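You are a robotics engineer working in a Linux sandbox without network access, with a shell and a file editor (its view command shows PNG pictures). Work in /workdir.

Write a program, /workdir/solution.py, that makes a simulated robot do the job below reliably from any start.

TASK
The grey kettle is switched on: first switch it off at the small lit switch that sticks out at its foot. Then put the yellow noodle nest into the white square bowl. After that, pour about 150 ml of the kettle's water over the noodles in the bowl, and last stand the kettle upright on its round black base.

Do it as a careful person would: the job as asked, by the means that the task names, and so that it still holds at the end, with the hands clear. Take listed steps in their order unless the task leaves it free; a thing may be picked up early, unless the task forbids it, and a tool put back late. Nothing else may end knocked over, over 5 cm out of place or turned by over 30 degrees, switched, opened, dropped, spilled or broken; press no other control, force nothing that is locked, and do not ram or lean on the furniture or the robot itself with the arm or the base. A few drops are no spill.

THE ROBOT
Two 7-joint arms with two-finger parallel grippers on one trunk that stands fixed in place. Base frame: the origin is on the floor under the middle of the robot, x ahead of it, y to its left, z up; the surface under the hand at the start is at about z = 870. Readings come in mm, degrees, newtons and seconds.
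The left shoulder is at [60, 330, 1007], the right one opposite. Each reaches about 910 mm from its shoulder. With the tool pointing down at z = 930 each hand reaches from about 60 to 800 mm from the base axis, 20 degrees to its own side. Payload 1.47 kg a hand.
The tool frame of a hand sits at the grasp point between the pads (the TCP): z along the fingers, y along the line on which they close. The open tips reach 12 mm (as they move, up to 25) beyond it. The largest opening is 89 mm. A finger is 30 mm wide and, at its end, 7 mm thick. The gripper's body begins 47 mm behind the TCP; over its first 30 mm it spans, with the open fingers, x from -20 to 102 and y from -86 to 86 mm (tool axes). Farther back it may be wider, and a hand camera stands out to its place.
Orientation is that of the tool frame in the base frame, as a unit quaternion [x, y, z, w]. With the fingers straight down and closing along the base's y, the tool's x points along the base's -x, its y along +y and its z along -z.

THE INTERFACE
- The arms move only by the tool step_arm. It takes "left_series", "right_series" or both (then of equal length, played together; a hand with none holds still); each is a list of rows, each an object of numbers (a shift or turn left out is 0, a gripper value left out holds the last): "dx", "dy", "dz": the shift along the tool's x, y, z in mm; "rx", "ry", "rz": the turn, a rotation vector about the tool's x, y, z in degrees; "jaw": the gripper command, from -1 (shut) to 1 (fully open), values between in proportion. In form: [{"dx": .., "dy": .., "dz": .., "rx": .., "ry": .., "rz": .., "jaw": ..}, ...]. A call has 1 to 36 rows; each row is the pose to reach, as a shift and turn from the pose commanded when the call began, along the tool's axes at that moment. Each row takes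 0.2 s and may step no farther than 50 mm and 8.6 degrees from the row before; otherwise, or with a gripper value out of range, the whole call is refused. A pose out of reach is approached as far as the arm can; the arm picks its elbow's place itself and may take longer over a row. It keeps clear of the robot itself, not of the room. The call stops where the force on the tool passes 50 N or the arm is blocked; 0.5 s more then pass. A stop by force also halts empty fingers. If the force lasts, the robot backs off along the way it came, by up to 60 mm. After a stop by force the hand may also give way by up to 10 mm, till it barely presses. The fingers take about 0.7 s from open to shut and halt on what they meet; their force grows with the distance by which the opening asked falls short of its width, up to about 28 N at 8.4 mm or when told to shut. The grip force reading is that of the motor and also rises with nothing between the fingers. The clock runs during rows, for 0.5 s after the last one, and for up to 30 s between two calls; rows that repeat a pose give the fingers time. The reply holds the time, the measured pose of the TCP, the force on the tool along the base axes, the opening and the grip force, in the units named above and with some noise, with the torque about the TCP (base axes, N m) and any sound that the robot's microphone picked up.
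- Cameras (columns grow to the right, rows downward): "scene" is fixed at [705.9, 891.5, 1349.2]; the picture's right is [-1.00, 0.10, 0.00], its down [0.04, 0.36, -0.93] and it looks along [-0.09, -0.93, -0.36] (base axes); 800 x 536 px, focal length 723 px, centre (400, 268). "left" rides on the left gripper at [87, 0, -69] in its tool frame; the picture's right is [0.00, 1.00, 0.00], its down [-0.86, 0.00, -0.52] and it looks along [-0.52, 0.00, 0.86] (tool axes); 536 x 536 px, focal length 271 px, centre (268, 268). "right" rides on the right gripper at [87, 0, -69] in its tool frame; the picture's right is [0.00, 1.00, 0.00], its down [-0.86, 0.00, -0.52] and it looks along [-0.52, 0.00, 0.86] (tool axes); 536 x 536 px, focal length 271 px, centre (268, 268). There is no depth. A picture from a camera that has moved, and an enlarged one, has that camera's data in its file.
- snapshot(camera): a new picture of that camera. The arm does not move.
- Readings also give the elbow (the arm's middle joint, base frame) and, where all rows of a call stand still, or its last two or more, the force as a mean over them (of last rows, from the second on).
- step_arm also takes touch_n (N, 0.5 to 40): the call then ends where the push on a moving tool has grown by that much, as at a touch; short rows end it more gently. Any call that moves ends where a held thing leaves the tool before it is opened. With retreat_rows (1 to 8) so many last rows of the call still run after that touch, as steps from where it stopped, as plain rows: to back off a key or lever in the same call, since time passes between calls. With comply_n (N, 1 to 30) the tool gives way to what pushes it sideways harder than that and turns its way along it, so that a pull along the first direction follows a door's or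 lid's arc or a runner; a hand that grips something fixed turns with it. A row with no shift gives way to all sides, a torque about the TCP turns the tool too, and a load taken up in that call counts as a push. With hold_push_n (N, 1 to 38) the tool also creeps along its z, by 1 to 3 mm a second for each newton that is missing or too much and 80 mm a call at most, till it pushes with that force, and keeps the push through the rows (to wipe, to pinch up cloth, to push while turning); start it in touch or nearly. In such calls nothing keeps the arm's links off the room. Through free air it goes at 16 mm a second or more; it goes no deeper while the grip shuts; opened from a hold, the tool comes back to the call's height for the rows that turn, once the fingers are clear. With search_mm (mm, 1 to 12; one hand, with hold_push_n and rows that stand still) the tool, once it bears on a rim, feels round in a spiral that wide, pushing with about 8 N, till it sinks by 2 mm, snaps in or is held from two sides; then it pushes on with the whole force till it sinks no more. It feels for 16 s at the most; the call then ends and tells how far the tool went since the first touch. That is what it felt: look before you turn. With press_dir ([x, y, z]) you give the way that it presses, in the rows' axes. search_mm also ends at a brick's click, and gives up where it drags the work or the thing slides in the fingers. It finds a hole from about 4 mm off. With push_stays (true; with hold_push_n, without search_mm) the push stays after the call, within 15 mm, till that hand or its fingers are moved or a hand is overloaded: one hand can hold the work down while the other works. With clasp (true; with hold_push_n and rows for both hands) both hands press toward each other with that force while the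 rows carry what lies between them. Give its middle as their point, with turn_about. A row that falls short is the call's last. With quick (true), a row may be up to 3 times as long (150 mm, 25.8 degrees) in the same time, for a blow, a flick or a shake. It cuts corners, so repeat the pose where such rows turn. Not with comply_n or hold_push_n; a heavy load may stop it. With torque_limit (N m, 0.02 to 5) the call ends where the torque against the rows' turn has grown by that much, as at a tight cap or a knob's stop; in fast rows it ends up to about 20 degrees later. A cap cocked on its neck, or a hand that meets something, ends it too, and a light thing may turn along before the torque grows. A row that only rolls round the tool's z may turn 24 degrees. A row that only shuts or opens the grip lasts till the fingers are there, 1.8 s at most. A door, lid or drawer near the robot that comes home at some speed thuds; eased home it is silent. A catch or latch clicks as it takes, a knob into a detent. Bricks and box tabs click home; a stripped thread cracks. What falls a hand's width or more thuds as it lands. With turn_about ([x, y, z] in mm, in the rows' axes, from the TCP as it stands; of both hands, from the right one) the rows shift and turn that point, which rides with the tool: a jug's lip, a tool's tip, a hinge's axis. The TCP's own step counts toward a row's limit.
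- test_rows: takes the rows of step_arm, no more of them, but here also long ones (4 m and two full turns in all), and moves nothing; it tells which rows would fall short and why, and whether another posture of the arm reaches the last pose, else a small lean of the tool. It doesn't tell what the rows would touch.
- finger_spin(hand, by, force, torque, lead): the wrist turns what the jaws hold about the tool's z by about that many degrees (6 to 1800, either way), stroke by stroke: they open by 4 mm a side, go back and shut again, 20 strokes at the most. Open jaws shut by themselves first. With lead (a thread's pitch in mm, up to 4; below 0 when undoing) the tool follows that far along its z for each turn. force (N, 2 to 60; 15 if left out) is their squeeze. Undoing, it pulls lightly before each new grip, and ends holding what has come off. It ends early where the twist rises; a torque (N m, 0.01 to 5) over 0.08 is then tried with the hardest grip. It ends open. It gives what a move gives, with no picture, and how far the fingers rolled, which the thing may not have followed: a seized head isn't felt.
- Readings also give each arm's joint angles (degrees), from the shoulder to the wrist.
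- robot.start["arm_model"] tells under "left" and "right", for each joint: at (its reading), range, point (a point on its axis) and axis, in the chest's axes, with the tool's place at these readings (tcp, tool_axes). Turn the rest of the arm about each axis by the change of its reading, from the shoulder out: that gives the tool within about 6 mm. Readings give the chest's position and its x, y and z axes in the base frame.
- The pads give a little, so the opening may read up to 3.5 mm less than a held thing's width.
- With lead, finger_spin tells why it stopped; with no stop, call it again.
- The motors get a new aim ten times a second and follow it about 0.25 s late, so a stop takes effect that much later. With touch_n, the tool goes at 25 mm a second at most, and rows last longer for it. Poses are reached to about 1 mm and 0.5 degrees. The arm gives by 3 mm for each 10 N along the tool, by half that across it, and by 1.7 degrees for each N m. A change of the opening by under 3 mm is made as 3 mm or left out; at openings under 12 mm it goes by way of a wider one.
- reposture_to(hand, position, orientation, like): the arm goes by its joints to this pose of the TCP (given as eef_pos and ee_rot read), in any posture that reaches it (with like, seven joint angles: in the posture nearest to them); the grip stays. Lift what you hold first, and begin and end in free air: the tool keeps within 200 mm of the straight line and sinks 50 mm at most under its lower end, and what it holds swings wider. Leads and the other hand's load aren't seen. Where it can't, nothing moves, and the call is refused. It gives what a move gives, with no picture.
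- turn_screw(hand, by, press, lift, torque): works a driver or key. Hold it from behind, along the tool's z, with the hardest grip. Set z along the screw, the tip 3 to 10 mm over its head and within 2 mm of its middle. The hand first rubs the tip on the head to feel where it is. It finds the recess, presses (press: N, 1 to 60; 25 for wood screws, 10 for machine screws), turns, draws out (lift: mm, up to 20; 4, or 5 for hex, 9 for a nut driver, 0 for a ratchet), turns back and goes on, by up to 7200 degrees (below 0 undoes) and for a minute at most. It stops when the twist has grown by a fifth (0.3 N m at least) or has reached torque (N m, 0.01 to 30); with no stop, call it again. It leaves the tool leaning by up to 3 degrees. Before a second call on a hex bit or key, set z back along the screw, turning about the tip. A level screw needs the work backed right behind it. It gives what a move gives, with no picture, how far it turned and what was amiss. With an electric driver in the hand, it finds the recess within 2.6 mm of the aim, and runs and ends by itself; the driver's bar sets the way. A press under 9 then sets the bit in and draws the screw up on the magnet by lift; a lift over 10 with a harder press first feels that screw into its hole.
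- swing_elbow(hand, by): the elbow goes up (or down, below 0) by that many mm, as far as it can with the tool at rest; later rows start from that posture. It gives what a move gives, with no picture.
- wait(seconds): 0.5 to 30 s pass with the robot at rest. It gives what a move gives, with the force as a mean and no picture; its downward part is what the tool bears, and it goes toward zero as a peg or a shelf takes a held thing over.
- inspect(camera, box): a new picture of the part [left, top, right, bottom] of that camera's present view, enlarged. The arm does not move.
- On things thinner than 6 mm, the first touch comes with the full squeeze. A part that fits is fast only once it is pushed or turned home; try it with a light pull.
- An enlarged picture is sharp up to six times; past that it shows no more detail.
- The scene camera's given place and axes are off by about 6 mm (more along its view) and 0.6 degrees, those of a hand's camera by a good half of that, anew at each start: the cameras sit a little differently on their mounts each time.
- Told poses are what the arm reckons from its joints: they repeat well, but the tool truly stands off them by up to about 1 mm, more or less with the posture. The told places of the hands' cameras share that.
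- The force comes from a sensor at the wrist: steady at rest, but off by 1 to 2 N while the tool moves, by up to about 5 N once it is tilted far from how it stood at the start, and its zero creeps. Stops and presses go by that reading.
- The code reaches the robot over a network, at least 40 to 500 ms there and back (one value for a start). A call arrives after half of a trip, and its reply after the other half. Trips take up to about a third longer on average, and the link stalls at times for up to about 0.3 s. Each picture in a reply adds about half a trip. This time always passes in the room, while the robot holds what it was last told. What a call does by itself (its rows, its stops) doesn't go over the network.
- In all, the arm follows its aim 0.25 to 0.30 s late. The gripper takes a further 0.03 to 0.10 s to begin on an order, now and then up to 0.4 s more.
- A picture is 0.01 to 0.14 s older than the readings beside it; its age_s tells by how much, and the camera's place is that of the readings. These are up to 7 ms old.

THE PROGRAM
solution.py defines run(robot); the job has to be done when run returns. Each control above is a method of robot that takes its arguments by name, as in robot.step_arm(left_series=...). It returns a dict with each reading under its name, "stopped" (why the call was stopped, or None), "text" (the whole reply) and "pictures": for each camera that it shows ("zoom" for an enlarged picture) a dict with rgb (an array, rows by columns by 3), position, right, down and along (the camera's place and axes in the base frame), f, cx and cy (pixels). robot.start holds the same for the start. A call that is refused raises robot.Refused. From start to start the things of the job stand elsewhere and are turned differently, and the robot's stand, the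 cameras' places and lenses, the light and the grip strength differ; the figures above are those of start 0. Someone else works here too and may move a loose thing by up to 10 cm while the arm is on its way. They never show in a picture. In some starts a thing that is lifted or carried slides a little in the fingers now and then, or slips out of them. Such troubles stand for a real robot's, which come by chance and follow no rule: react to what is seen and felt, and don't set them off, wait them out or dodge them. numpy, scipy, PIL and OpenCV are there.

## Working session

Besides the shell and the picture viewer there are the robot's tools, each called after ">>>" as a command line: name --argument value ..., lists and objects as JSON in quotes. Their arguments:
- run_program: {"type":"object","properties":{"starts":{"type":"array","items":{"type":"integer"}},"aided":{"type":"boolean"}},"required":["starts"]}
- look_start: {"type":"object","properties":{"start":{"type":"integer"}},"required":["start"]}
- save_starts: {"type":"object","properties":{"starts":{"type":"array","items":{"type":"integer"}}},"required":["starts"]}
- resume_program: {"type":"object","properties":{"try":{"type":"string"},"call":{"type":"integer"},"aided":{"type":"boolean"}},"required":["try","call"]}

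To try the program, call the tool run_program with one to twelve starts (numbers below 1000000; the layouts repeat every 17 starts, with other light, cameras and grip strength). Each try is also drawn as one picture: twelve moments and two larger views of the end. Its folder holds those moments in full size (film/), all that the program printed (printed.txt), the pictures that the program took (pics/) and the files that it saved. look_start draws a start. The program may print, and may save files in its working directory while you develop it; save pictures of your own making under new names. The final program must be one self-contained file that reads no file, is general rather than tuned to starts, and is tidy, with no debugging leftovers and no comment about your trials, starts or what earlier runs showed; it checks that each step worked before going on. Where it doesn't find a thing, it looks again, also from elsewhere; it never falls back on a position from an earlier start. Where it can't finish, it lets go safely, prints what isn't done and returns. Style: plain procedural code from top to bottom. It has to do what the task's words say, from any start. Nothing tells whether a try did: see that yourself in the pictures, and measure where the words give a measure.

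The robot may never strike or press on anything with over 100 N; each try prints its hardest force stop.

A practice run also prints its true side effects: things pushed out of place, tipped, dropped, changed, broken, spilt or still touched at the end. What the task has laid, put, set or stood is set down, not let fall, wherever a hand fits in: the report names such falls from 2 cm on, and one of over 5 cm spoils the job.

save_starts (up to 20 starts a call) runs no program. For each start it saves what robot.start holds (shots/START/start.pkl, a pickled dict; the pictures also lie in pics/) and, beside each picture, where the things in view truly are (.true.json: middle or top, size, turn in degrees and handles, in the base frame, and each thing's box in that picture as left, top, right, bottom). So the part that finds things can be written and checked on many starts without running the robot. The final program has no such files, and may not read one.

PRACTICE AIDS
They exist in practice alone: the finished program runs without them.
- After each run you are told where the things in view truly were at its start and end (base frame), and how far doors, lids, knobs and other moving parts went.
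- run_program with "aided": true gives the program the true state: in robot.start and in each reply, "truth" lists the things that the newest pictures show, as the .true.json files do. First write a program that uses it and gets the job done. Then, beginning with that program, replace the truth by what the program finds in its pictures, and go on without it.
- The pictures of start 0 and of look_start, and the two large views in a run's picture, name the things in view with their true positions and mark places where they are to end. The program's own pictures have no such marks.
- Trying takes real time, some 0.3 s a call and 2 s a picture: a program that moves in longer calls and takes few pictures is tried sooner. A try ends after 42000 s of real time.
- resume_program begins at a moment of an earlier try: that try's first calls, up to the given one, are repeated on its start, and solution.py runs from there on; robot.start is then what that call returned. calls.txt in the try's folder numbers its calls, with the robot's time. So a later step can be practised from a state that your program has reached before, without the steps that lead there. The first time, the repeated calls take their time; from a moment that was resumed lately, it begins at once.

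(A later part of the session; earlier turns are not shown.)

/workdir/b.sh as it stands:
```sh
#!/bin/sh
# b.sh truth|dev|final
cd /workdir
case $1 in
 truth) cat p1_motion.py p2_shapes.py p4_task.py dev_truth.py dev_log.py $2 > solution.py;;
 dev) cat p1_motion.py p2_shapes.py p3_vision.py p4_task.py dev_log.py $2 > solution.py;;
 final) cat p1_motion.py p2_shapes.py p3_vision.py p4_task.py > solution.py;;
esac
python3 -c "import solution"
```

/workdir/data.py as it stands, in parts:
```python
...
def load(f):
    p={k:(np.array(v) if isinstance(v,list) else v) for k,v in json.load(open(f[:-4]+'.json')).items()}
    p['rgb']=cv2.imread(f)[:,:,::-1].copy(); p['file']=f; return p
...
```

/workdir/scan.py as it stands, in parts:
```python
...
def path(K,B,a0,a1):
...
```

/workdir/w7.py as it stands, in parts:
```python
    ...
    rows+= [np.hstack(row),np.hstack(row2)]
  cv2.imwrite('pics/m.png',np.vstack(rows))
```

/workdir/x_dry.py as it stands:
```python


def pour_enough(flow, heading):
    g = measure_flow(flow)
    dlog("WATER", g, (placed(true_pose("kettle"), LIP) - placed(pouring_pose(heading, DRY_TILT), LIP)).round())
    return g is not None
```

```bash
cd /workdir && python3 summ3.py 029 | cut -c1-190; ./b.sh final; cp solution.py bak/final_v1.py
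```

```text
start118 t 177.9 n 100 click 34.1 grips 1 lifts 1 griperr 7 [1. 2. 2. 1. 0. 1.] spoterr 10 0 [-4.  3.  6.] Done. | 
start123 t 167.1 n 98 click 22.7 grips 1 lifts 1 griperr 8 [1. 2. 2. 1. 1. 1.] spoterr 5 0 [-3. -2. -1.] Done. | 
start125 t 172.0 n 88 click 24.3 grips 1 lifts 1 griperr 7 [1. 2. 3. 0. 1. 1.] spoterr 5 0 [-2.  4.  3.] Done. | 
start126 t 183.6 n 89 click 26.7 grips 1 lifts 1 griperr 7 [1. 2. 3. 0. 1. 1.] spoterr 4 0 [-3.  2.  6.] Done. | 
start127 t 202.7 n 96 click 41.4 grips 1 lifts 1 griperr 8 [2. 4. 2. 1. 0. 1.] spoterr 13 0 [ 0. -3. -1.] Done. | 
start128 t 182.5 n 96 click 24.5 grips 1 lifts 1 griperr 9 [1. 2. 2. 0. 0. 1.] spoterr 5 0 [-4. -3. -1.] Done. | 
start129 t 200.6 n 109 click 47.3 grips 1 lifts 1 griperr 7 [2. 2. 2. 0. 1. 1.] spoterr 4 bowl@25.6 bowl@67.1 0 [-4. -3. -1.] Done. | 
start130 t 177.4 n 109 click 34.6 grips 1 lifts 1 griperr 9 [3. 2. 4. 1. 1. 2.] spoterr 6 0 [-3. -6. -1.] Done. | 
start131 t 200.0 n 110 click 43.3 grips 1 lifts 1 griperr 7 [5. 5. 4. 1. 1. 1.] spoterr 7 bowl@23.8 bowl@65.3 0 [-5.  3.  5.] Done. | 
start132 t 180.1 n 87 click 27.2 grips 1 lifts 1 griperr 7 [2. 2. 3. 1. 1. 1.] spoterr 6 0 [-2.  2.  5.] Done. | 
start133 t 162.4 n 90 click 27.9 grips 1 lifts 1 griperr 7 [4. 3. 4. 0. 1. 1.] spoterr 7 0 [-5.  1.  5.] Done. | 
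start134 t 183.1 n 97 click 36.3 grips 1 lifts 1 griperr 8 [6. 8. 8. 1. 2. 1.] spoterr 11 0 [-9. -7. -5.] Done. | 
```

>>> run_program --starts '[1003,1004,1005,1006,1007,1008,1009,1010,1011,1012,1013,1015]' --aided false

```text
start 1003: the program ran to its end; ended at 192 s after 128 calls; force stops 0; side effects: none; picture: runs/030_start1003/film.png
truly, at the start (base frame, mm): kettle switch middle [814.0, -107.0, 899.0], turned to 14.0 degrees (shut 0.0, open 14.0); noodle nest middle [443.0, 294.0, 884.0], turned 33.0 degrees; square bowl middle [602.0, -63.0, 904.0], turned 5.0 degrees; kettle middle [910.0, -84.0, 984.0], turned -90.0 degrees; kitchen scale tare button middle [534.0, 105.0, 889.0], slid to -0.0 (shut 0.0, open 2.0); kitchen scale middle [620.0, 160.0, 879.0], turned -90.0 degrees; dish cloth middle [382.0, -294.0, 885.0], its own corners [[451.0, -181.0, 871.0], [454.0, -330.0, 874.0], [345.0, -387.0, 872.0], [234.0, -252.0, 866.0]], 40% lying open
truly, at the end (base frame, mm): kettle switch middle [817.0, -109.0, 908.0], turned to 0.0 degrees (shut 0.0, open 14.0); noodle nest middle [604.0, -69.0, 905.0], turned -6.0 degrees; square bowl middle [601.0, -63.0, 904.0], turned 5.0 degrees; kettle middle [914.0, -86.0, 984.0], turned -91.0 degrees; measuring jug middle [400.0, 635.0, 942.0], turned -90.0 degrees; dish cloth middle [382.0, -294.0, 885.0], its own corners [[451.0, -181.0, 871.0], [454.0, -330.0, 874.0], [345.0, -387.0, 872.0], [234.0, -252.0, 866.0]], 40% lying open; tongs middle [625.0, 464.0, 885.0], turned -90.0 degrees; tumbler middle [380.0, 850.0, 916.0], turned -90.0 degrees
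truly, parts that move: kettle switch turns from 0 (shut) to 14 (open) degrees: 14 at the start, 0 to 14 on the way, 0 at the end; kitchen scale tare button slides from 0 (shut) to 2 (open) mm: -0 at the start, -0 to -0 on the way, -0 at the end; kettle lid turns from 0 (shut) to 82 (open) degrees: -0 at the start, -0 to -0 on the way, -0 at the end; water valve turns from 0 (shut) to 90 (open) degrees: 90 at the start, 90 to 90 on the way, 90 at the end
Done.

start 1004: the program ran to its end; ended at 198 s after 130 calls; force stops 0; side effects: none; picture: runs/030_start1004/film.png
truly, at the start (base frame, mm): kettle switch middle [814.0, -107.0, 899.0], turned to 14.0 degrees (shut 0.0, open 14.0); noodle nest middle [334.0, 357.0, 884.0], turned -137.0 degrees; square bowl middle [613.0, -20.0, 904.0], turned 168.0 degrees; kettle middle [910.0, -83.0, 984.0], turned -90.0 degrees; dish cloth middle [383.0, -294.0, 885.0], its own corners [[451.0, -181.0, 871.0], [454.0, -330.0, 874.0], [345.0, -387.0, 872.0], [234.0, -252.0, 866.0]], 40% lying open; kitchen scale tare button middle [534.0, 105.0, 889.0], slid to -0.0 (shut 0.0, open 2.0); kitchen scale middle [620.0, 160.0, 879.0], turned -90.0 degrees
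truly, at the end (base frame, mm): kettle switch middle [814.0, -108.0, 908.0], turned to 0.0 degrees (shut 0.0, open 14.0); noodle nest middle [626.0, -18.0, 905.0], turned -108.0 degrees; square bowl middle [613.0, -21.0, 904.0], turned 167.0 degrees; kettle middle [910.0, -82.0, 984.0], turned -89.0 degrees; measuring jug middle [400.0, 635.0, 942.0], turned -90.0 degrees; dish cloth middle [383.0, -294.0, 885.0], its own corners [[451.0, -181.0, 871.0], [454.0, -330.0, 874.0], [345.0, -387.0, 872.0], [234.0, -252.0, 866.0]], 40% lying open; tongs middle [625.0, 464.0, 885.0], turned -90.0 degrees; tumbler middle [380.0, 850.0, 916.0], turned -90.0 degrees
truly, parts that move: kettle switch turns from 0 (shut) to 14 (open) degrees: 14 at the start, 0 to 14 on the way, 0 at the end; kitchen scale tare button slides from 0 (shut) to 2 (open) mm: -0 at the start, -0 to -0 on the way, -0 at the end; kettle lid turns from 0 (shut) to 82 (open) degrees: -0 at the start, -0 to -0 on the way, -0 at the end; dial turns from 0 (shut) to 355 (open) degrees: 0 at the start, 0 to 0 on the way, 0 at the end; water valve turns from 0 (shut) to 90 (open) degrees: 90 at the start, 90 to 90 on the way, 90 at the end
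Done.

start 1005: the program ran to its end; ended at 259 s after 152 calls; force stops 0; side effects: none; picture: runs/030_start1005/film.png
truly, at the start (base frame, mm): kettle switch middle [764.0, -57.0, 899.0], turned to 14.0 degrees (shut 0.0, open 14.0); noodle nest middle [344.0, 252.0, 884.0], turned -33.0 degrees; square bowl middle [606.0, -128.0, 904.0], turned 115.0 degrees; kettle middle [860.0, -33.0, 984.0], turned -90.0 degrees; dish cloth middle [333.0, -244.0, 885.0], its own corners [[401.0, -131.0, 871.0], [404.0, -280.0, 874.0], [295.0, -337.0, 872.0], [184.0, -202.0, 866.0]], 40% lying open; kitchen scale tare button middle [484.0, 155.0, 889.0], slid to -0.0 (shut 0.0, open 2.0)
truly, at the end (base frame, mm): kettle switch middle [764.0, -57.0, 908.0], turned to 0.0 degrees (shut 0.0, open 14.0); noodle nest middle [608.0, -142.0, 903.0], turned -48.0 degrees; square bowl middle [606.0, -130.0, 904.0], turned 111.0 degrees; kettle middle [861.0, -34.0, 984.0], turned -90.0 degrees; tongs middle [575.0, 514.0, 885.0], turned -90.0 degrees; dish cloth middle [333.0, -244.0, 885.0], its own corners [[401.0, -131.0, 871.0], [404.0, -280.0, 874.0], [295.0, -337.0, 872.0], [184.0, -202.0, 866.0]], 40% lying open
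truly, parts that move: kettle switch turns from 0 (shut) to 14 (open) degrees: 14 at the start, 0 to 14 on the way, 0 at the end; kitchen scale tare button slides from 0 (shut) to 2 (open) mm: -0 at the start, -0 to -0 on the way, -0 at the end; kettle lid turns from 0 (shut) to 82 (open) degrees: -0 at the start, -0 to -0 on the way, -0 at the end; water valve turns from 0 (shut) to 90 (open) degrees: 90 at the start, 90 to 90 on the way, 90 at the end
Done.

start 1006: the program ran to its end; ended at 197 s after 129 calls; force stops 0; side effects: none; picture: runs/030_start1006/film.png
truly, at the start (base frame, mm): kettle switch middle [764.0, -157.0, 899.0], turned to 14.0 degrees (shut 0.0, open 14.0); noodle nest middle [376.0, 50.0, 884.0], turned -86.0 degrees; square bowl middle [460.0, -82.0, 904.0], turned 170.0 degrees; kettle middle [860.0, -134.0, 984.0], turned -90.0 degrees; kitchen scale tare button middle [484.0, 55.0, 889.0], slid to -0.0 (shut 0.0, open 2.0); dish cloth middle [332.0, -344.0, 885.0], its own corners [[401.0, -231.0, 871.0], [404.0, -380.0, 874.0], [295.0, -437.0, 872.0], [184.0, -302.0, 866.0]], 40% lying open; kitchen scale middle [570.0, 110.0, 879.0], turned -90.0 degrees
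truly, at the end (base frame, mm): kettle switch middle [766.0, -158.0, 908.0], turned to 0.0 degrees (shut 0.0, open 14.0); noodle nest middle [466.0, -88.0, 904.0], turned -87.0 degrees; square bowl middle [460.0, -81.0, 904.0], turned 170.0 degrees; kettle middle [863.0, -135.0, 984.0], turned -91.0 degrees; dish cloth middle [332.0, -344.0, 885.0], its own corners [[401.0, -231.0, 871.0], [404.0, -380.0, 874.0], [295.0, -437.0, 872.0], [184.0, -302.0, 866.0]], 40% lying open
truly, parts that move: kettle switch turns from 0 (shut) to 14 (open) degrees: 14 at the start, 0 to 14 on the way, 0 at the end; kitchen scale tare button slides from 0 (shut) to 2 (open) mm: -0 at the start, -0 to -0 on the way, -0 at the end; kettle lid turns from 0 (shut) to 82 (open) degrees: -0 at the start, -0 to -0 on the way, -0 at the end; water valve turns from 0 (shut) to 90 (open) degrees: 90 at the start, 90 to 90 on the way, 90 at the end
Done.

start 1007: the program ran to its end; ended at 213 s after 139 calls; force stops 0; side effects: none; picture: runs/030_start1007/film.png
truly, at the start (base frame, mm): kettle switch middle [764.0, -57.0, 899.0], turned to 14.0 degrees (shut 0.0, open 14.0); noodle nest middle [231.0, 19.0, 884.0], turned -68.0 degrees; square bowl middle [545.0, -51.0, 904.0], turned -158.0 degrees; kettle middle [860.0, -34.0, 984.0], turned -90.0 degrees; dish cloth middle [332.0, -244.0, 885.0], its own corners [[401.0, -131.0, 871.0], [404.0, -280.0, 874.0], [295.0, -337.0, 872.0], [184.0, -202.0, 866.0]], 40% lying open; kitchen scale tare button middle [484.0, 155.0, 889.0], slid to -0.0 (shut 0.0, open 2.0); kitchen scale middle [570.0, 210.0, 879.0], turned -90.0 degrees
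truly, at the end (base frame, mm): kettle switch middle [764.0, -57.0, 908.0], turned to 0.0 degrees (shut 0.0, open 14.0); noodle nest middle [551.0, -47.0, 903.0], turned 71.0 degrees; square bowl middle [545.0, -51.0, 904.0], turned -158.0 degrees; kettle middle [861.0, -34.0, 984.0], turned -91.0 degrees; measuring jug middle [350.0, 685.0, 942.0], turned -90.0 degrees; tongs middle [575.0, 514.0, 885.0], turned -90.0 degrees; dish cloth middle [332.0, -244.0, 885.0], its own corners [[401.0, -131.0, 871.0], [404.0, -280.0, 874.0], [295.0, -337.0, 872.0], [184.0, -202.0, 866.0]], 40% lying open
truly, parts that move: kettle switch turns from 0 (shut) to 14 (open) degrees: 14 at the start, 0 to 14 on the way, 0 at the end; kitchen scale tare button slides from 0 (shut) to 2 (open) mm: -0 at the start, -0 to -0 on the way, -0 at the end; kettle lid turns from 0 (shut) to 82 (open) degrees: -0 at the start, -0 to -0 on the way, -0 at the end; water valve turns from 0 (shut) to 90 (open) degrees: 90 at the start, 90 to 90 on the way, 90 at the end
Done.

start 1008: the program ran to its end; ended at 238 s after 144 calls; force stops 0; side effects: none; picture: runs/030_start1008/film.png
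truly, at the start (base frame, mm): kettle switch middle [764.0, -57.0, 899.0], turned to 14.0 degrees (shut 0.0, open 14.0); noodle nest middle [474.0, 370.0, 884.0], turned -163.0 degrees; square bowl middle [590.0, -140.0, 904.0], turned -139.0 degrees; kettle middle [860.0, -34.0, 984.0], turned -90.0 degrees; kitchen scale tare button middle [484.0, 155.0, 889.0], slid to -0.0 (shut 0.0, open 2.0); dish cloth middle [332.0, -244.0, 885.0], its own corners [[401.0, -131.0, 871.0], [404.0, -280.0, 874.0], [295.0, -337.0, 872.0], [184.0, -202.0, 866.0]], 40% lying open; kitchen scale middle [570.0, 210.0, 879.0], turned -90.0 degrees
truly, at the end (base frame, mm): kettle switch middle [764.0, -58.0, 908.0], turned to 0.0 degrees (shut 0.0, open 14.0); noodle nest middle [587.0, -151.0, 902.0], turned 141.0 degrees; square bowl middle [587.0, -138.0, 904.0], turned -148.0 degrees; kettle middle [860.0, -34.0, 984.0], turned -90.0 degrees; measuring jug middle [350.0, 685.0, 942.0], turned -90.0 degrees; tongs middle [575.0, 514.0, 885.0], turned -90.0 degrees; dish cloth middle [332.0, -244.0, 885.0], its own corners [[401.0, -131.0, 871.0], [404.0, -280.0, 874.0], [295.0, -337.0, 872.0], [184.0, -202.0, 866.0]], 40% lying open
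truly, parts that move: kettle switch turns from 0 (shut) to 14 (open) degrees: 14 at the start, 0 to 14 on the way, 0 at the end; kitchen scale tare button slides from 0 (shut) to 2 (open) mm: -0 at the start, -0 to -0 on the way, -0 at the end; kettle lid turns from 0 (shut) to 82 (open) degrees: -0 at the start, -0 to -0 on the way, -0 at the end; dial turns from 0 (shut) to 355 (open) degrees: 0 at the start, 0 to 0 on the way, 0 at the end; water valve turns from 0 (shut) to 90 (open) degrees: 90 at the start, 90 to 90 on the way, 90 at the end
Done.

start 1009: the program ran to its end; ended at 189 s after 124 calls; force stops 0; side effects: none; picture: runs/030_start1009/film.png
truly, at the start (base frame, mm): kettle switch middle [764.0, -157.0, 899.0], turned to 14.0 degrees (shut 0.0, open 14.0); noodle nest middle [232.0, 173.0, 884.0], turned -15.0 degrees; square bowl middle [585.0, -93.0, 904.0], turned -12.0 degrees; kettle middle [860.0, -134.0, 984.0], turned -90.0 degrees; dish cloth middle [332.0, -344.0, 885.0], its own corners [[401.0, -231.0, 871.0], [404.0, -380.0, 874.0], [295.0, -437.0, 872.0], [184.0, -302.0, 866.0]], 40% lying open; kitchen scale tare button middle [484.0, 55.0, 889.0], slid to -0.0 (shut 0.0, open 2.0); kitchen scale middle [570.0, 110.0, 879.0], turned -90.0 degrees
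truly, at the end (base frame, mm): kettle switch middle [765.0, -156.0, 908.0], turned to 0.0 degrees (shut 0.0, open 14.0); noodle nest middle [583.0, -85.0, 905.0], turned -40.0 degrees; square bowl middle [584.0, -95.0, 904.0], turned -11.0 degrees; kettle middle [862.0, -135.0, 984.0], turned -92.0 degrees; measuring jug middle [350.0, 585.0, 942.0], turned -90.0 degrees; dish cloth middle [332.0, -344.0, 885.0], its own corners [[401.0, -231.0, 871.0], [404.0, -380.0, 874.0], [295.0, -437.0, 872.0], [184.0, -302.0, 866.0]], 40% lying open; tongs middle [575.0, 414.0, 885.0], turned -90.0 degrees; tumbler middle [330.0, 800.0, 916.0], turned -90.0 degrees; used plate middle [562.0, 730.0, 881.0], turned -90.0 degrees
truly, parts that move: kettle switch turns from 0 (shut) to 14 (open) degrees: 14 at the start, 0 to 14 on the way, 0 at the end; kitchen scale tare button slides from 0 (shut) to 2 (open) mm: -0 at the start, -0 to -0 on the way, -0 at the end; kettle lid turns from 0 (shut) to 82 (open) degrees: -0 at the start, -0 to -0 on the way, -0 at the end; dial turns from 0 (shut) to 355 (open) degrees: 0 at the start, 0 to 0 on the way, 0 at the end; water valve turns from 0 (shut) to 90 (open) degrees: 90 at the start, 90 to 90 on the way, 90 at the end
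Done.

start 1010: the program ran to its end; ended at 231 s after 122 calls; force stops 0; side effects: none; picture: runs/030_start1010/film.png
truly, at the start (base frame, mm): kettle switch middle [764.0, -107.0, 899.0], turned to 14.0 degrees (shut 0.0, open 14.0); noodle nest middle [385.0, 218.0, 884.0], turned 113.0 degrees; square bowl middle [555.0, -163.0, 904.0], turned -116.0 degrees; kettle middle [860.0, -83.0, 984.0], turned -90.0 degrees; kitchen scale tare button middle [484.0, 105.0, 889.0], slid to -0.0 (shut 0.0, open 2.0); kitchen scale middle [570.0, 160.0, 879.0], turned -90.0 degrees; dish cloth middle [333.0, -294.0, 885.0], its own corners [[401.0, -181.0, 871.0], [404.0, -330.0, 874.0], [295.0, -387.0, 872.0], [184.0, -252.0, 866.0]], 40% lying open
truly, at the end (base frame, mm): kettle switch middle [765.0, -110.0, 908.0], turned to 0.0 degrees (shut 0.0, open 14.0); noodle nest middle [546.0, -168.0, 903.0], turned 96.0 degrees; square bowl middle [555.0, -162.0, 904.0], turned -115.0 degrees; kettle middle [862.0, -86.0, 984.0], turned -90.0 degrees; measuring jug middle [350.0, 635.0, 942.0], turned -90.0 degrees; dish cloth middle [333.0, -294.0, 885.0], its own corners [[401.0, -181.0, 871.0], [404.0, -330.0, 874.0], [295.0, -387.0, 872.0], [184.0, -252.0, 866.0]], 40% lying open; tongs middle [575.0, 464.0, 885.0], turned -90.0 degrees; tumbler middle [330.0, 850.0, 916.0], turned -90.0 degrees; used plate middle [562.0, 780.0, 881.0], turned -90.0 degrees
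truly, parts that move: kettle switch turns from 0 (shut) to 14 (open) degrees: 14 at the start, 0 to 14 on the way, 0 at the end; kitchen scale tare button slides from 0 (shut) to 2 (open) mm: -0 at the start, -0 to -0 on the way, -0 at the end; kettle lid turns from 0 (shut) to 82 (open) degrees: -0 at the start, -0 to -0 on the way, -0 at the end; water valve turns from 0 (shut) to 90 (open) degrees: 90 at the start, 90 to 90 on the way, 90 at the end
Done.

start 1011: the program ran to its end; ended at 256 s after 130 calls; force stops 0; side effects: none; picture: runs/030_start1011/film.png
truly, at the start (base frame, mm): kettle switch middle [764.0, -7.0, 899.0], turned to 14.0 degrees (shut 0.0, open 14.0); noodle nest middle [331.0, 110.0, 884.0], turned 107.0 degrees; square bowl middle [510.0, -173.0, 904.0], turned -132.0 degrees; kettle middle [860.0, 16.0, 984.0], turned -90.0 degrees; kitchen scale tare button middle [484.0, 205.0, 889.0], slid to -0.0 (shut 0.0, open 2.0); dish cloth middle [332.0, -194.0, 885.0], its own corners [[401.0, -81.0, 871.0], [404.0, -230.0, 874.0], [295.0, -287.0, 872.0], [184.0, -152.0, 866.0]], 40% lying open; kitchen scale middle [570.0, 260.0, 879.0], turned -90.0 degrees
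truly, at the end (base frame, mm): kettle switch middle [763.0, -5.0, 908.0], turned to 0.0 degrees (shut 0.0, open 14.0); noodle nest middle [518.0, -180.0, 904.0], turned 47.0 degrees; square bowl middle [509.0, -173.0, 904.0], turned -132.0 degrees; kettle middle [860.0, 17.0, 984.0], turned -91.0 degrees; dish cloth middle [332.0, -194.0, 885.0], its own corners [[401.0, -81.0, 871.0], [404.0, -230.0, 874.0], [295.0, -287.0, 872.0], [184.0, -152.0, 866.0]], 40% lying open; kitchen scale tare button middle [484.0, 205.0, 889.0], slid to -0.0 (shut 0.0, open 2.0)
truly, parts that move: kettle switch turns from 0 (shut) to 14 (open) degrees: 14 at the start, 0 to 14 on the way, 0 at the end; kitchen scale tare button slides from 0 (shut) to 2 (open) mm: -0 at the start, -0 to -0 on the way, -0 at the end; kettle lid turns from 0 (shut) to 82 (open) degrees: -0 at the start, -0 to -0 on the way, -0 at the end; water valve turns from 0 (shut) to 90 (open) degrees: 90 at the start, 90 to 90 on the way, 90 at the end
Done.

start 1012: the program ran to its end; ended at 206 s after 125 calls; force stops 0; side effects: none; picture: runs/030_start1012/film.png
truly, at the start (base frame, mm): kettle switch middle [764.0, -7.0, 899.0], turned to 14.0 degrees (shut 0.0, open 14.0); noodle nest middle [272.0, 41.0, 884.0], turned 121.0 degrees; square bowl middle [521.0, -77.0, 904.0], turned 159.0 degrees; kettle middle [860.0, 16.0, 984.0], turned -90.0 degrees; dish cloth middle [332.0, -194.0, 885.0], its own corners [[401.0, -81.0, 871.0], [404.0, -230.0, 874.0], [295.0, -287.0, 872.0], [184.0, -152.0, 866.0]], 40% lying open; kitchen scale tare button middle [484.0, 205.0, 889.0], slid to -0.0 (shut 0.0, open 2.0); kitchen scale middle [570.0, 260.0, 879.0],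 turned -90.0 degrees
truly, at the end (base frame, mm): kettle switch middle [764.0, -5.0, 908.0], turned to 0.0 degrees (shut 0.0, open 14.0); noodle nest middle [529.0, -84.0, 902.0], turned 42.0 degrees; square bowl middle [521.0, -79.0, 904.0], turned 159.0 degrees; kettle middle [861.0, 17.0, 984.0], turned -91.0 degrees; dish cloth middle [332.0, -194.0, 885.0], its own corners [[401.0, -81.0, 871.0], [404.0, -230.0, 874.0], [295.0, -287.0, 872.0], [184.0, -152.0, 866.0]], 40% lying open; kitchen scale tare button middle [484.0, 205.0, 889.0], slid to -0.0 (shut 0.0, open 2.0)
truly, parts that move: kettle switch turns from 0 (shut) to 14 (open) degrees: 14 at the start, 0 to 14 on the way, 0 at the end; kitchen scale tare button slides from 0 (shut) to 2 (open) mm: -0 at the start, -0 to -0 on the way, -0 at the end; kettle lid turns from 0 (shut) to 82 (open) degrees: -0 at the start, -0 to -0 on the way, -0 at the end; water valve turns from 0 (shut) to 90 (open) degrees: 90 at the start, 90 to 90 on the way, 90 at the end
Done.

start 1013: the program ran to its end; ended at 221 s after 143 calls; force stops 0; side effects: none; picture: runs/030_start1013/film.png
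truly, at the start (base frame, mm): kettle switch middle [764.0, -57.0, 899.0], turned to 14.0 degrees (shut 0.0, open 14.0); noodle nest middle [348.0, 64.0, 884.0], turned 147.0 degrees; square bowl middle [644.0, -59.0, 904.0], turned -62.0 degrees; kettle middle [860.0, -34.0, 984.0], turned -90.0 degrees; dish cloth middle [332.0, -244.0, 885.0], its own corners [[401.0, -131.0, 871.0], [404.0, -280.0, 874.0], [295.0, -337.0, 872.0], [184.0, -202.0, 866.0]], 40% lying open; kitchen scale tare button middle [484.0, 155.0, 889.0], slid to -0.0 (shut 0.0, open 2.0); kitchen scale middle [570.0, 210.0, 879.0], turned -90.0 degrees
truly, at the end (base frame, mm): kettle switch middle [763.0, -59.0, 908.0], turned to 0.0 degrees (shut 0.0, open 14.0); noodle nest middle [635.0, -72.0, 902.0], turned 107.0 degrees; square bowl middle [642.0, -62.0, 904.0], turned -62.0 degrees; kettle middle [859.0, -34.0, 984.0], turned -89.0 degrees; measuring jug middle [350.0, 685.0, 942.0], turned -90.0 degrees; tongs middle [575.0, 514.0, 885.0], turned -90.0 degrees; dish cloth middle [332.0, -244.0, 885.0], its own corners [[401.0, -131.0, 871.0], [404.0, -280.0, 874.0], [295.0, -337.0, 872.0], [184.0, -202.0, 866.0]], 40% lying open
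truly, parts that move: kettle switch turns from 0 (shut) to 14 (open) degrees: 14 at the start, 0 to 14 on the way, 0 at the end; kitchen scale tare button slides from 0 (shut) to 2 (open) mm: -0 at the start, -0 to -0 on the way, -0 at the end; kettle lid turns from 0 (shut) to 82 (open) degrees: -0 at the start, -0 to -0 on the way, -0 at the end; water valve turns from 0 (shut) to 90 (open) degrees: 90 at the start, 90 to 90 on the way, 90 at the end
Done.

start 1015: the program ran to its end; ended at 268 s after 159 calls; force stops 0; side effects: none; picture: runs/030_start1015/film.png
truly, at the start (base frame, mm): kettle switch middle [764.0, -107.0, 899.0], turned to 14.0 degrees (shut 0.0, open 14.0); noodle nest middle [239.0, 129.0, 884.0], turned -179.0 degrees; square bowl middle [622.0, -159.0, 904.0], turned 60.0 degrees; kettle middle [860.0, -84.0, 984.0], turned -90.0 degrees; kitchen scale tare button middle [484.0, 105.0, 889.0], slid to -0.0 (shut 0.0, open 2.0); kitchen scale middle [570.0, 160.0, 879.0], turned -90.0 degrees; dish cloth middle [332.0, -294.0, 885.0], its own corners [[401.0, -181.0, 871.0], [404.0, -330.0, 874.0], [295.0, -387.0, 872.0], [184.0, -252.0, 866.0]], 40% lying open
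truly, at the end (base frame, mm): kettle switch middle [767.0, -108.0, 908.0], turned to 0.0 degrees (shut 0.0, open 14.0); noodle nest middle [622.0, -164.0, 901.0], turned -95.0 degrees; square bowl middle [616.0, -159.0, 904.0], turned 74.0 degrees; kettle middle [864.0, -86.0, 984.0], turned -91.0 degrees; measuring jug middle [350.0, 635.0, 942.0], turned -90.0 degrees; dish cloth middle [332.0, -294.0, 885.0], its own corners [[401.0, -181.0, 871.0], [404.0, -330.0, 874.0], [295.0, -387.0, 872.0], [184.0, -252.0, 866.0]], 40% lying open; tongs middle [575.0, 464.0, 885.0], turned -90.0 degrees; tumbler middle [330.0, 850.0, 916.0], turned -90.0 degrees; used plate middle [562.0, 780.0, 881.0], turned -90.0 degrees
truly, parts that move: kettle switch turns from 0 (shut) to 14 (open) degrees: 14 at the start, 0 to 14 on the way, 0 at the end; kitchen scale tare button slides from 0 (shut) to 2 (open) mm: -0 at the start, -0 to -0 on the way, -0 at the end; kettle lid turns from 0 (shut) to 82 (open) degrees: -0 at the start, -0 to -0 on the way, -0 at the end; water valve turns from 0 (shut) to 90 (open) degrees: 90 at the start, 90 to 90 on the way, 90 at the end
Done.
```

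```bash
cd /workdir; head -c 900 runs/030_start1003/calls.txt; echo; grep -ic "click\|thud\|left the tool" runs/030_*/calls.txt; ls runs/030_start1003 runs/030_start1003/film | tr '\n' ' '; cat runs/030_start1003/pics/003_right.json | head -c 600
```

```text
1 7.8 s reposture_to
2 7.9 s snapshot
3 10.8 s step_arm
4 10.9 s snapshot
5 13.0 s step_arm
6 13.1 s snapshot
7 17.2 s step_arm
8 19.0 s step_arm
9 21.6 s step_arm
10 23.6 s step_arm
11 26.4 s step_arm
12 27.2 s step_arm
13 27.2 s snapshot
14 29.8 s step_arm
15 31.6 s reposture_to
16 35.3 s reposture_to
17 36.7 s step_arm
18 36.8 s snapshot
19 38.2 s step_arm
20 38.3 s snapshot
21 39.5 s step_arm
22 39.6 s snapshot
23 40.7 s step_arm
24 42.7 s step_arm
25 44.5 s step_arm
26 46.9 s step_arm
27 52.0 s step_arm
28 52.1 s snapshot
29 53.6 s step_arm
30 53.7 s snapshot
31 54.7 s step_arm
32 58.0 s step_arm
33 59.6 s step_arm
34 61.8 s step_arm
35 63.4 s step_arm
36 63.5 s snapshot
37 63.6 s snapshot
38 65.1 s step_arm
39 67.4 s reposture_to
40 69.6 s reposture_to
41 69.7 s snapshot
42 73.5 s reposture_to
43 75.4 s reposture_to
44 76.6 s step_arm
45 76.7 s snapshot
46 78.2 s step_arm
47 78.2 s
runs/030_start1003/calls.txt:0
runs/030_start1004/calls.txt:0
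runs/030_start1005/calls.txt:0
runs/030_start1006/calls.txt:0
runs/030_start1007/calls.txt:0
runs/030_start1008/calls.txt:0
runs/030_start1009/calls.txt:0
runs/030_start1010/calls.txt:0
runs/030_start1011/calls.txt:0
runs/030_start1012/calls.txt:0
runs/030_start1013/calls.txt:0
runs/030_start1015/calls.txt:0
runs/030_start1003: calls.txt film film.png pics printed.txt solution.py  runs/030_start1003/film: 00_0s.png 01_13s.png 02_32s.png 03_43s.png 04_63s.png 05_75s.png 06_98s.png 07_113s.png 08_134s.png 09_151s.png 10_178s.png 11_192s.png {"position": [628.5, -122.8, 1238.9], "right": [0.2178, -0.976, 0.003], "down": [-0.8565, -0.1925, -0.479], "along": [0.4681, 0.1017, -0.8778], "f": 271.2, "cx": 268.0, "cy": 268.0, "age_s": 0.094}
```

View /workdir/runs/030_start1015/film.png

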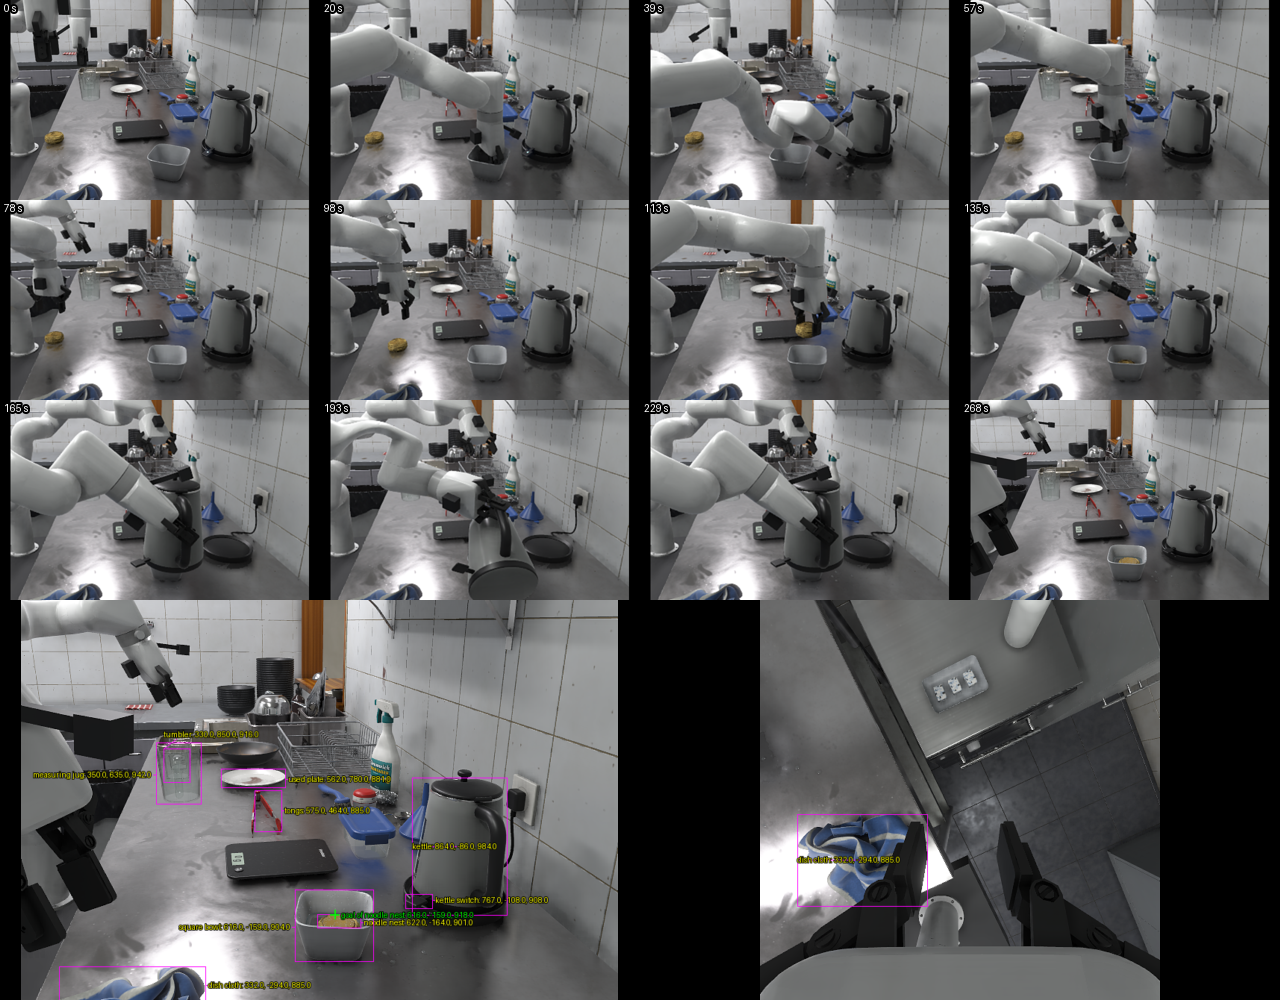

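```bash
cd /workdir && cat > chk.py <<'EOF'
# chk.py RUN : timeline of an unaided run from its pictures
import sys,glob,json,os,numpy as np
for d in sorted(glob.glob(f'runs/{sys.argv[1]}_*')):
    calls=[l.split() for l in open(d+'/calls.txt') if l[0].isdigit()]
    shots=[(int(c[0]),float(c[1])) for c in calls if c[3] in('snapshot','inspect')]
    fs=[f for f in sorted(glob.glob(d+'/pics/*.json')) if not os.path.basename(f).startswith('000')]
    out=[]
    for (n,t),f in zip(shots,fs):
        j=json.load(open(f)); p=np.array(j['position']); cam=os.path.basename(f)[4:-5]
        if cam in('left','right') and p[2]<1025 and j['along'][2]<-.6 and p[0]<620 and j['down'][2]<0 and p[2]>985: out.append(f"{cam[0]}{n}@{t:.0f}({p[0]:.0f},{p[1]:.0f},{p[2]:.0f})")
    print(d[5:],len(shots),len(fs),'zooms',sum('zoom' in f for f in fs),' '.join(out))
EOF
python3 chk.py 030
```

```text
030_start1003 44 44 zooms 21 
030_start1004 45 45 zooms 21 
030_start1005 51 51 zooms 21 
030_start1006 44 44 zooms 20 
030_start1007 47 47 zooms 20 
030_start1008 47 47 zooms 19 
030_start1009 42 42 zooms 20 
030_start1010 41 41 zooms 19 
030_start1011 45 45 zooms 20 
030_start1012 43 43 zooms 20 
030_start1013 47 47 zooms 19 
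030_start1015 52 52 zooms 20 
```

```bash
cd /workdir && cat > chk.py <<'EOF'
# chk.py RUN : timeline of an unaided run from its pictures
import sys,glob,json,os,numpy as np,cv2
rows=[]
for d in sorted(glob.glob(f'runs/{sys.argv[1]}_*')):
    calls=[l.split() for l in open(d+'/calls.txt') if l[0].isdigit()]
    shots=[(int(c[0]),float(c[1])) for c in calls if c[3] in('snapshot','inspect')]
    fs=[f for f in sorted(glob.glob(d+'/pics/*.json')) if not os.path.basename(f).startswith('000')]
    out=[];sw=[];water=[]
    for (n,t),f in zip(shots,fs):
        j=json.load(open(f)); p=np.array(j['position']); cam=os.path.basename(f)[4:-5]
        r,dn,al=(np.array(j[k]) for k in('right','down','along'))
        z=.855*al-.518*dn; x=-.518*al-.855*dn; tcp=p-87*x+69*z
        if cam in('left','right'):
            if z[2]<-.85 and abs(tcp[2]-940)<8: out.append(f"{cam[0]}{n}@{t:.0f}({tcp[0]:.0f},{tcp[1]:.0f})")
            if cam=='right' and -.75<z[2]<-.6 and abs(tcp[2]-1024)<10 and t<100 and z[1]>.2: sw.append((t,f,j,tcp,z))
        if cam=='zoom': water.append((t,f,j))
    print(d[5:],'switch views',[s[0] for s in sw],'low over nest',' '.join(out))
    ims=[]
    for t,f,j,tcp,z in (sw[0],sw[-1]):
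        q=tcp+z*135-[0,0,40]-np.array(j['position']); u=268+j['f']*np.array([q@j['right'],q@j['down']])/(q@j['along'])
        im=cv2.resize(cv2.getRectSubPix(cv2.imread(f[:-5]+'.png'),(130,130),tuple(map(float,u))),(160,160))
        cv2.putText(im,f"{d.split('start')[1]} {t:.0f}s",(2,14),0,.5,(0,255,255),1,cv2.LINE_AA); ims.append(im)
    t,f,j=water[-5] if len(sys.argv)<3 else water[int(sys.argv[2])]
    fmax=max(w[2]['f'] for w in water); t,f,j=[w for w in water if w[2]['f']>.8*fmax][-1]
    im=cv2.resize(cv2.imread(f[:-5]+'.png'),(200,160),interpolation=cv2.INTER_AREA); cv2.putText(im,f"{t:.0f}s",(2,14),0,.5,(0,255,255),1,cv2.LINE_AA); ims.append(im)
    rows.append(np.hstack(ims))
while len(rows)%3: rows.append(rows[0]*0)
cv2.imwrite('pics/m.png',np.vstack([np.hstack(rows[k:k+3]) for k in range(0,len(rows),3)]))
EOF
python3 chk.py 030
```

```text
030_start1003 switch views [10.9, 27.2] low over nest l22@40(445,292)
030_start1004 switch views [11.0, 27.6] low over nest l22@40(338,360)
030_start1005 switch views [31.2, 47.4] low over nest l44@81(348,251)
030_start1006 switch views [21.4, 36.0] low over nest l26@46(376,47)
030_start1007 switch views [11.0, 27.7] low over nest l22@41(231,18) l36@59(360,-0)
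030_start1008 switch views [29.4, 44.8] low over nest l44@76(476,371)
030_start1009 switch views [11.3, 26.0] low over nest l21@39(233,169)
030_start1010 switch views [12.2, 31.2] low over nest l22@48(385,219)
030_start1011 switch views [25.6, 45.0] low over nest r26@58(331,113)
030_start1012 switch views [11.7, 28.2] low over nest l21@42(274,39)
030_start1013 switch views [31.1, 47.8] low over nest r45@78(351,64)
030_start1015 switch views [31.9, 49.4] low over nest r45@81(241,131) r58@100(333,52)
```

View /workdir/pics/m.png

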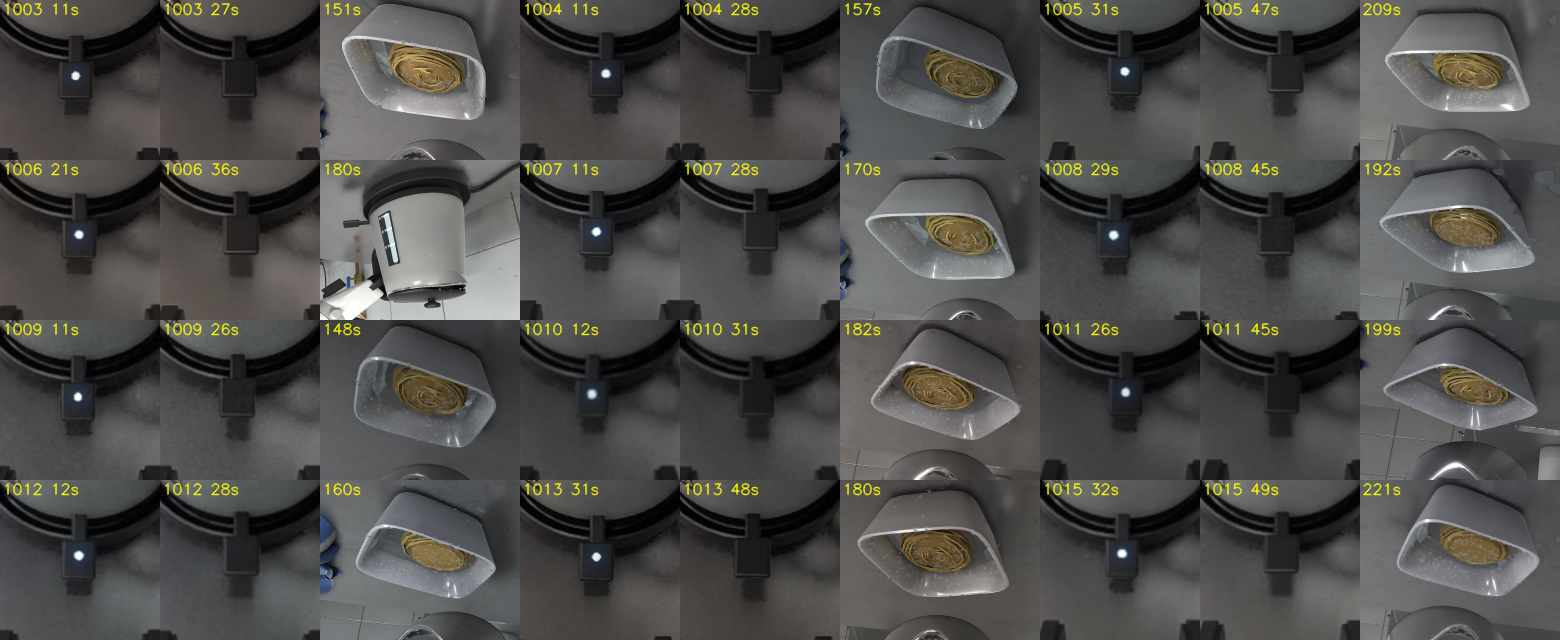

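```bash
cd /workdir; sed -n 22,31p runs/030_start1007/calls.txt | tr '\n' ';'; echo; sed -n 45,54p runs/030_start1015/calls.txt | tr '\n' ';'; echo; python3 - <<'EOF'
import cv2,glob,os,numpy as np
def pics(d): return [f for f in sorted(glob.glob(f'runs/{d}/pics/*.png')) if not os.path.basename(f).startswith('000')]
def shots(d): return [(int(c[0]),float(c[1])) for c in (l.split() for l in open(f'runs/{d}/calls.txt')) if c[3] in('snapshot','inspect')]
ims=[]
for d,n0 in (('030_start1007',22),('030_start1015',45)):
    S=shots(d);k=[s[0] for s in S].index(n0)
    for (n,t),f in list(zip(S,pics(d)))[k:k+2]:
        im=cv2.resize(cv2.imread(f),(300,300),interpolation=cv2.INTER_AREA); cv2.putText(im,f"{d[9:]} {t:.0f}s",(2,14),0,.5,(0,255,255),1,cv2.LINE_AA); ims.append(im)
d='030_start1006'; Z=[(s,f) for s,f in zip(shots(d),pics(d)) if 'zoom' in f]
(n,t),f=Z[-6]; im=cv2.resize(cv2.imread(f),(300,300),interpolation=cv2.INTER_AREA); cv2.putText(im,f"1006 {t:.0f}s",(2,14),0,.5,(0,255,255),1,cv2.LINE_AA); ims.append(im)
cv2.imwrite('pics/m.png',np.hstack(ims))
EOF
```

```text
22 40.7 s snapshot;23 41.8 s step_arm;24 43.8 s step_arm;25 45.6 s step_arm;26 48.1 s step_arm;27 50.8 s step_arm;28 52.4 s step_arm;29 54.0 s step_arm;30 54.1 s snapshot;31 56.0 s step_arm;
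45 81.3 s snapshot;46 82.6 s step_arm;47 84.5 s step_arm;48 86.4 s step_arm;49 88.9 s step_arm;50 91.8 s step_arm;51 93.6 s step_arm;52 95.3 s step_arm;53 95.5 s snapshot;54 97.6 s step_arm;
```

View /workdir/pics/m.png

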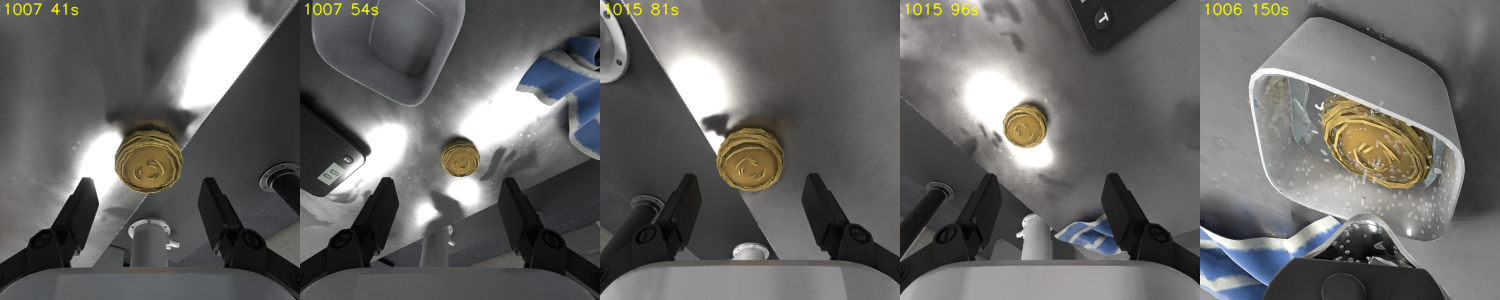

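```bash
cd /workdir && ./b.sh dev x_dry.py
```

```text
(no output)
```

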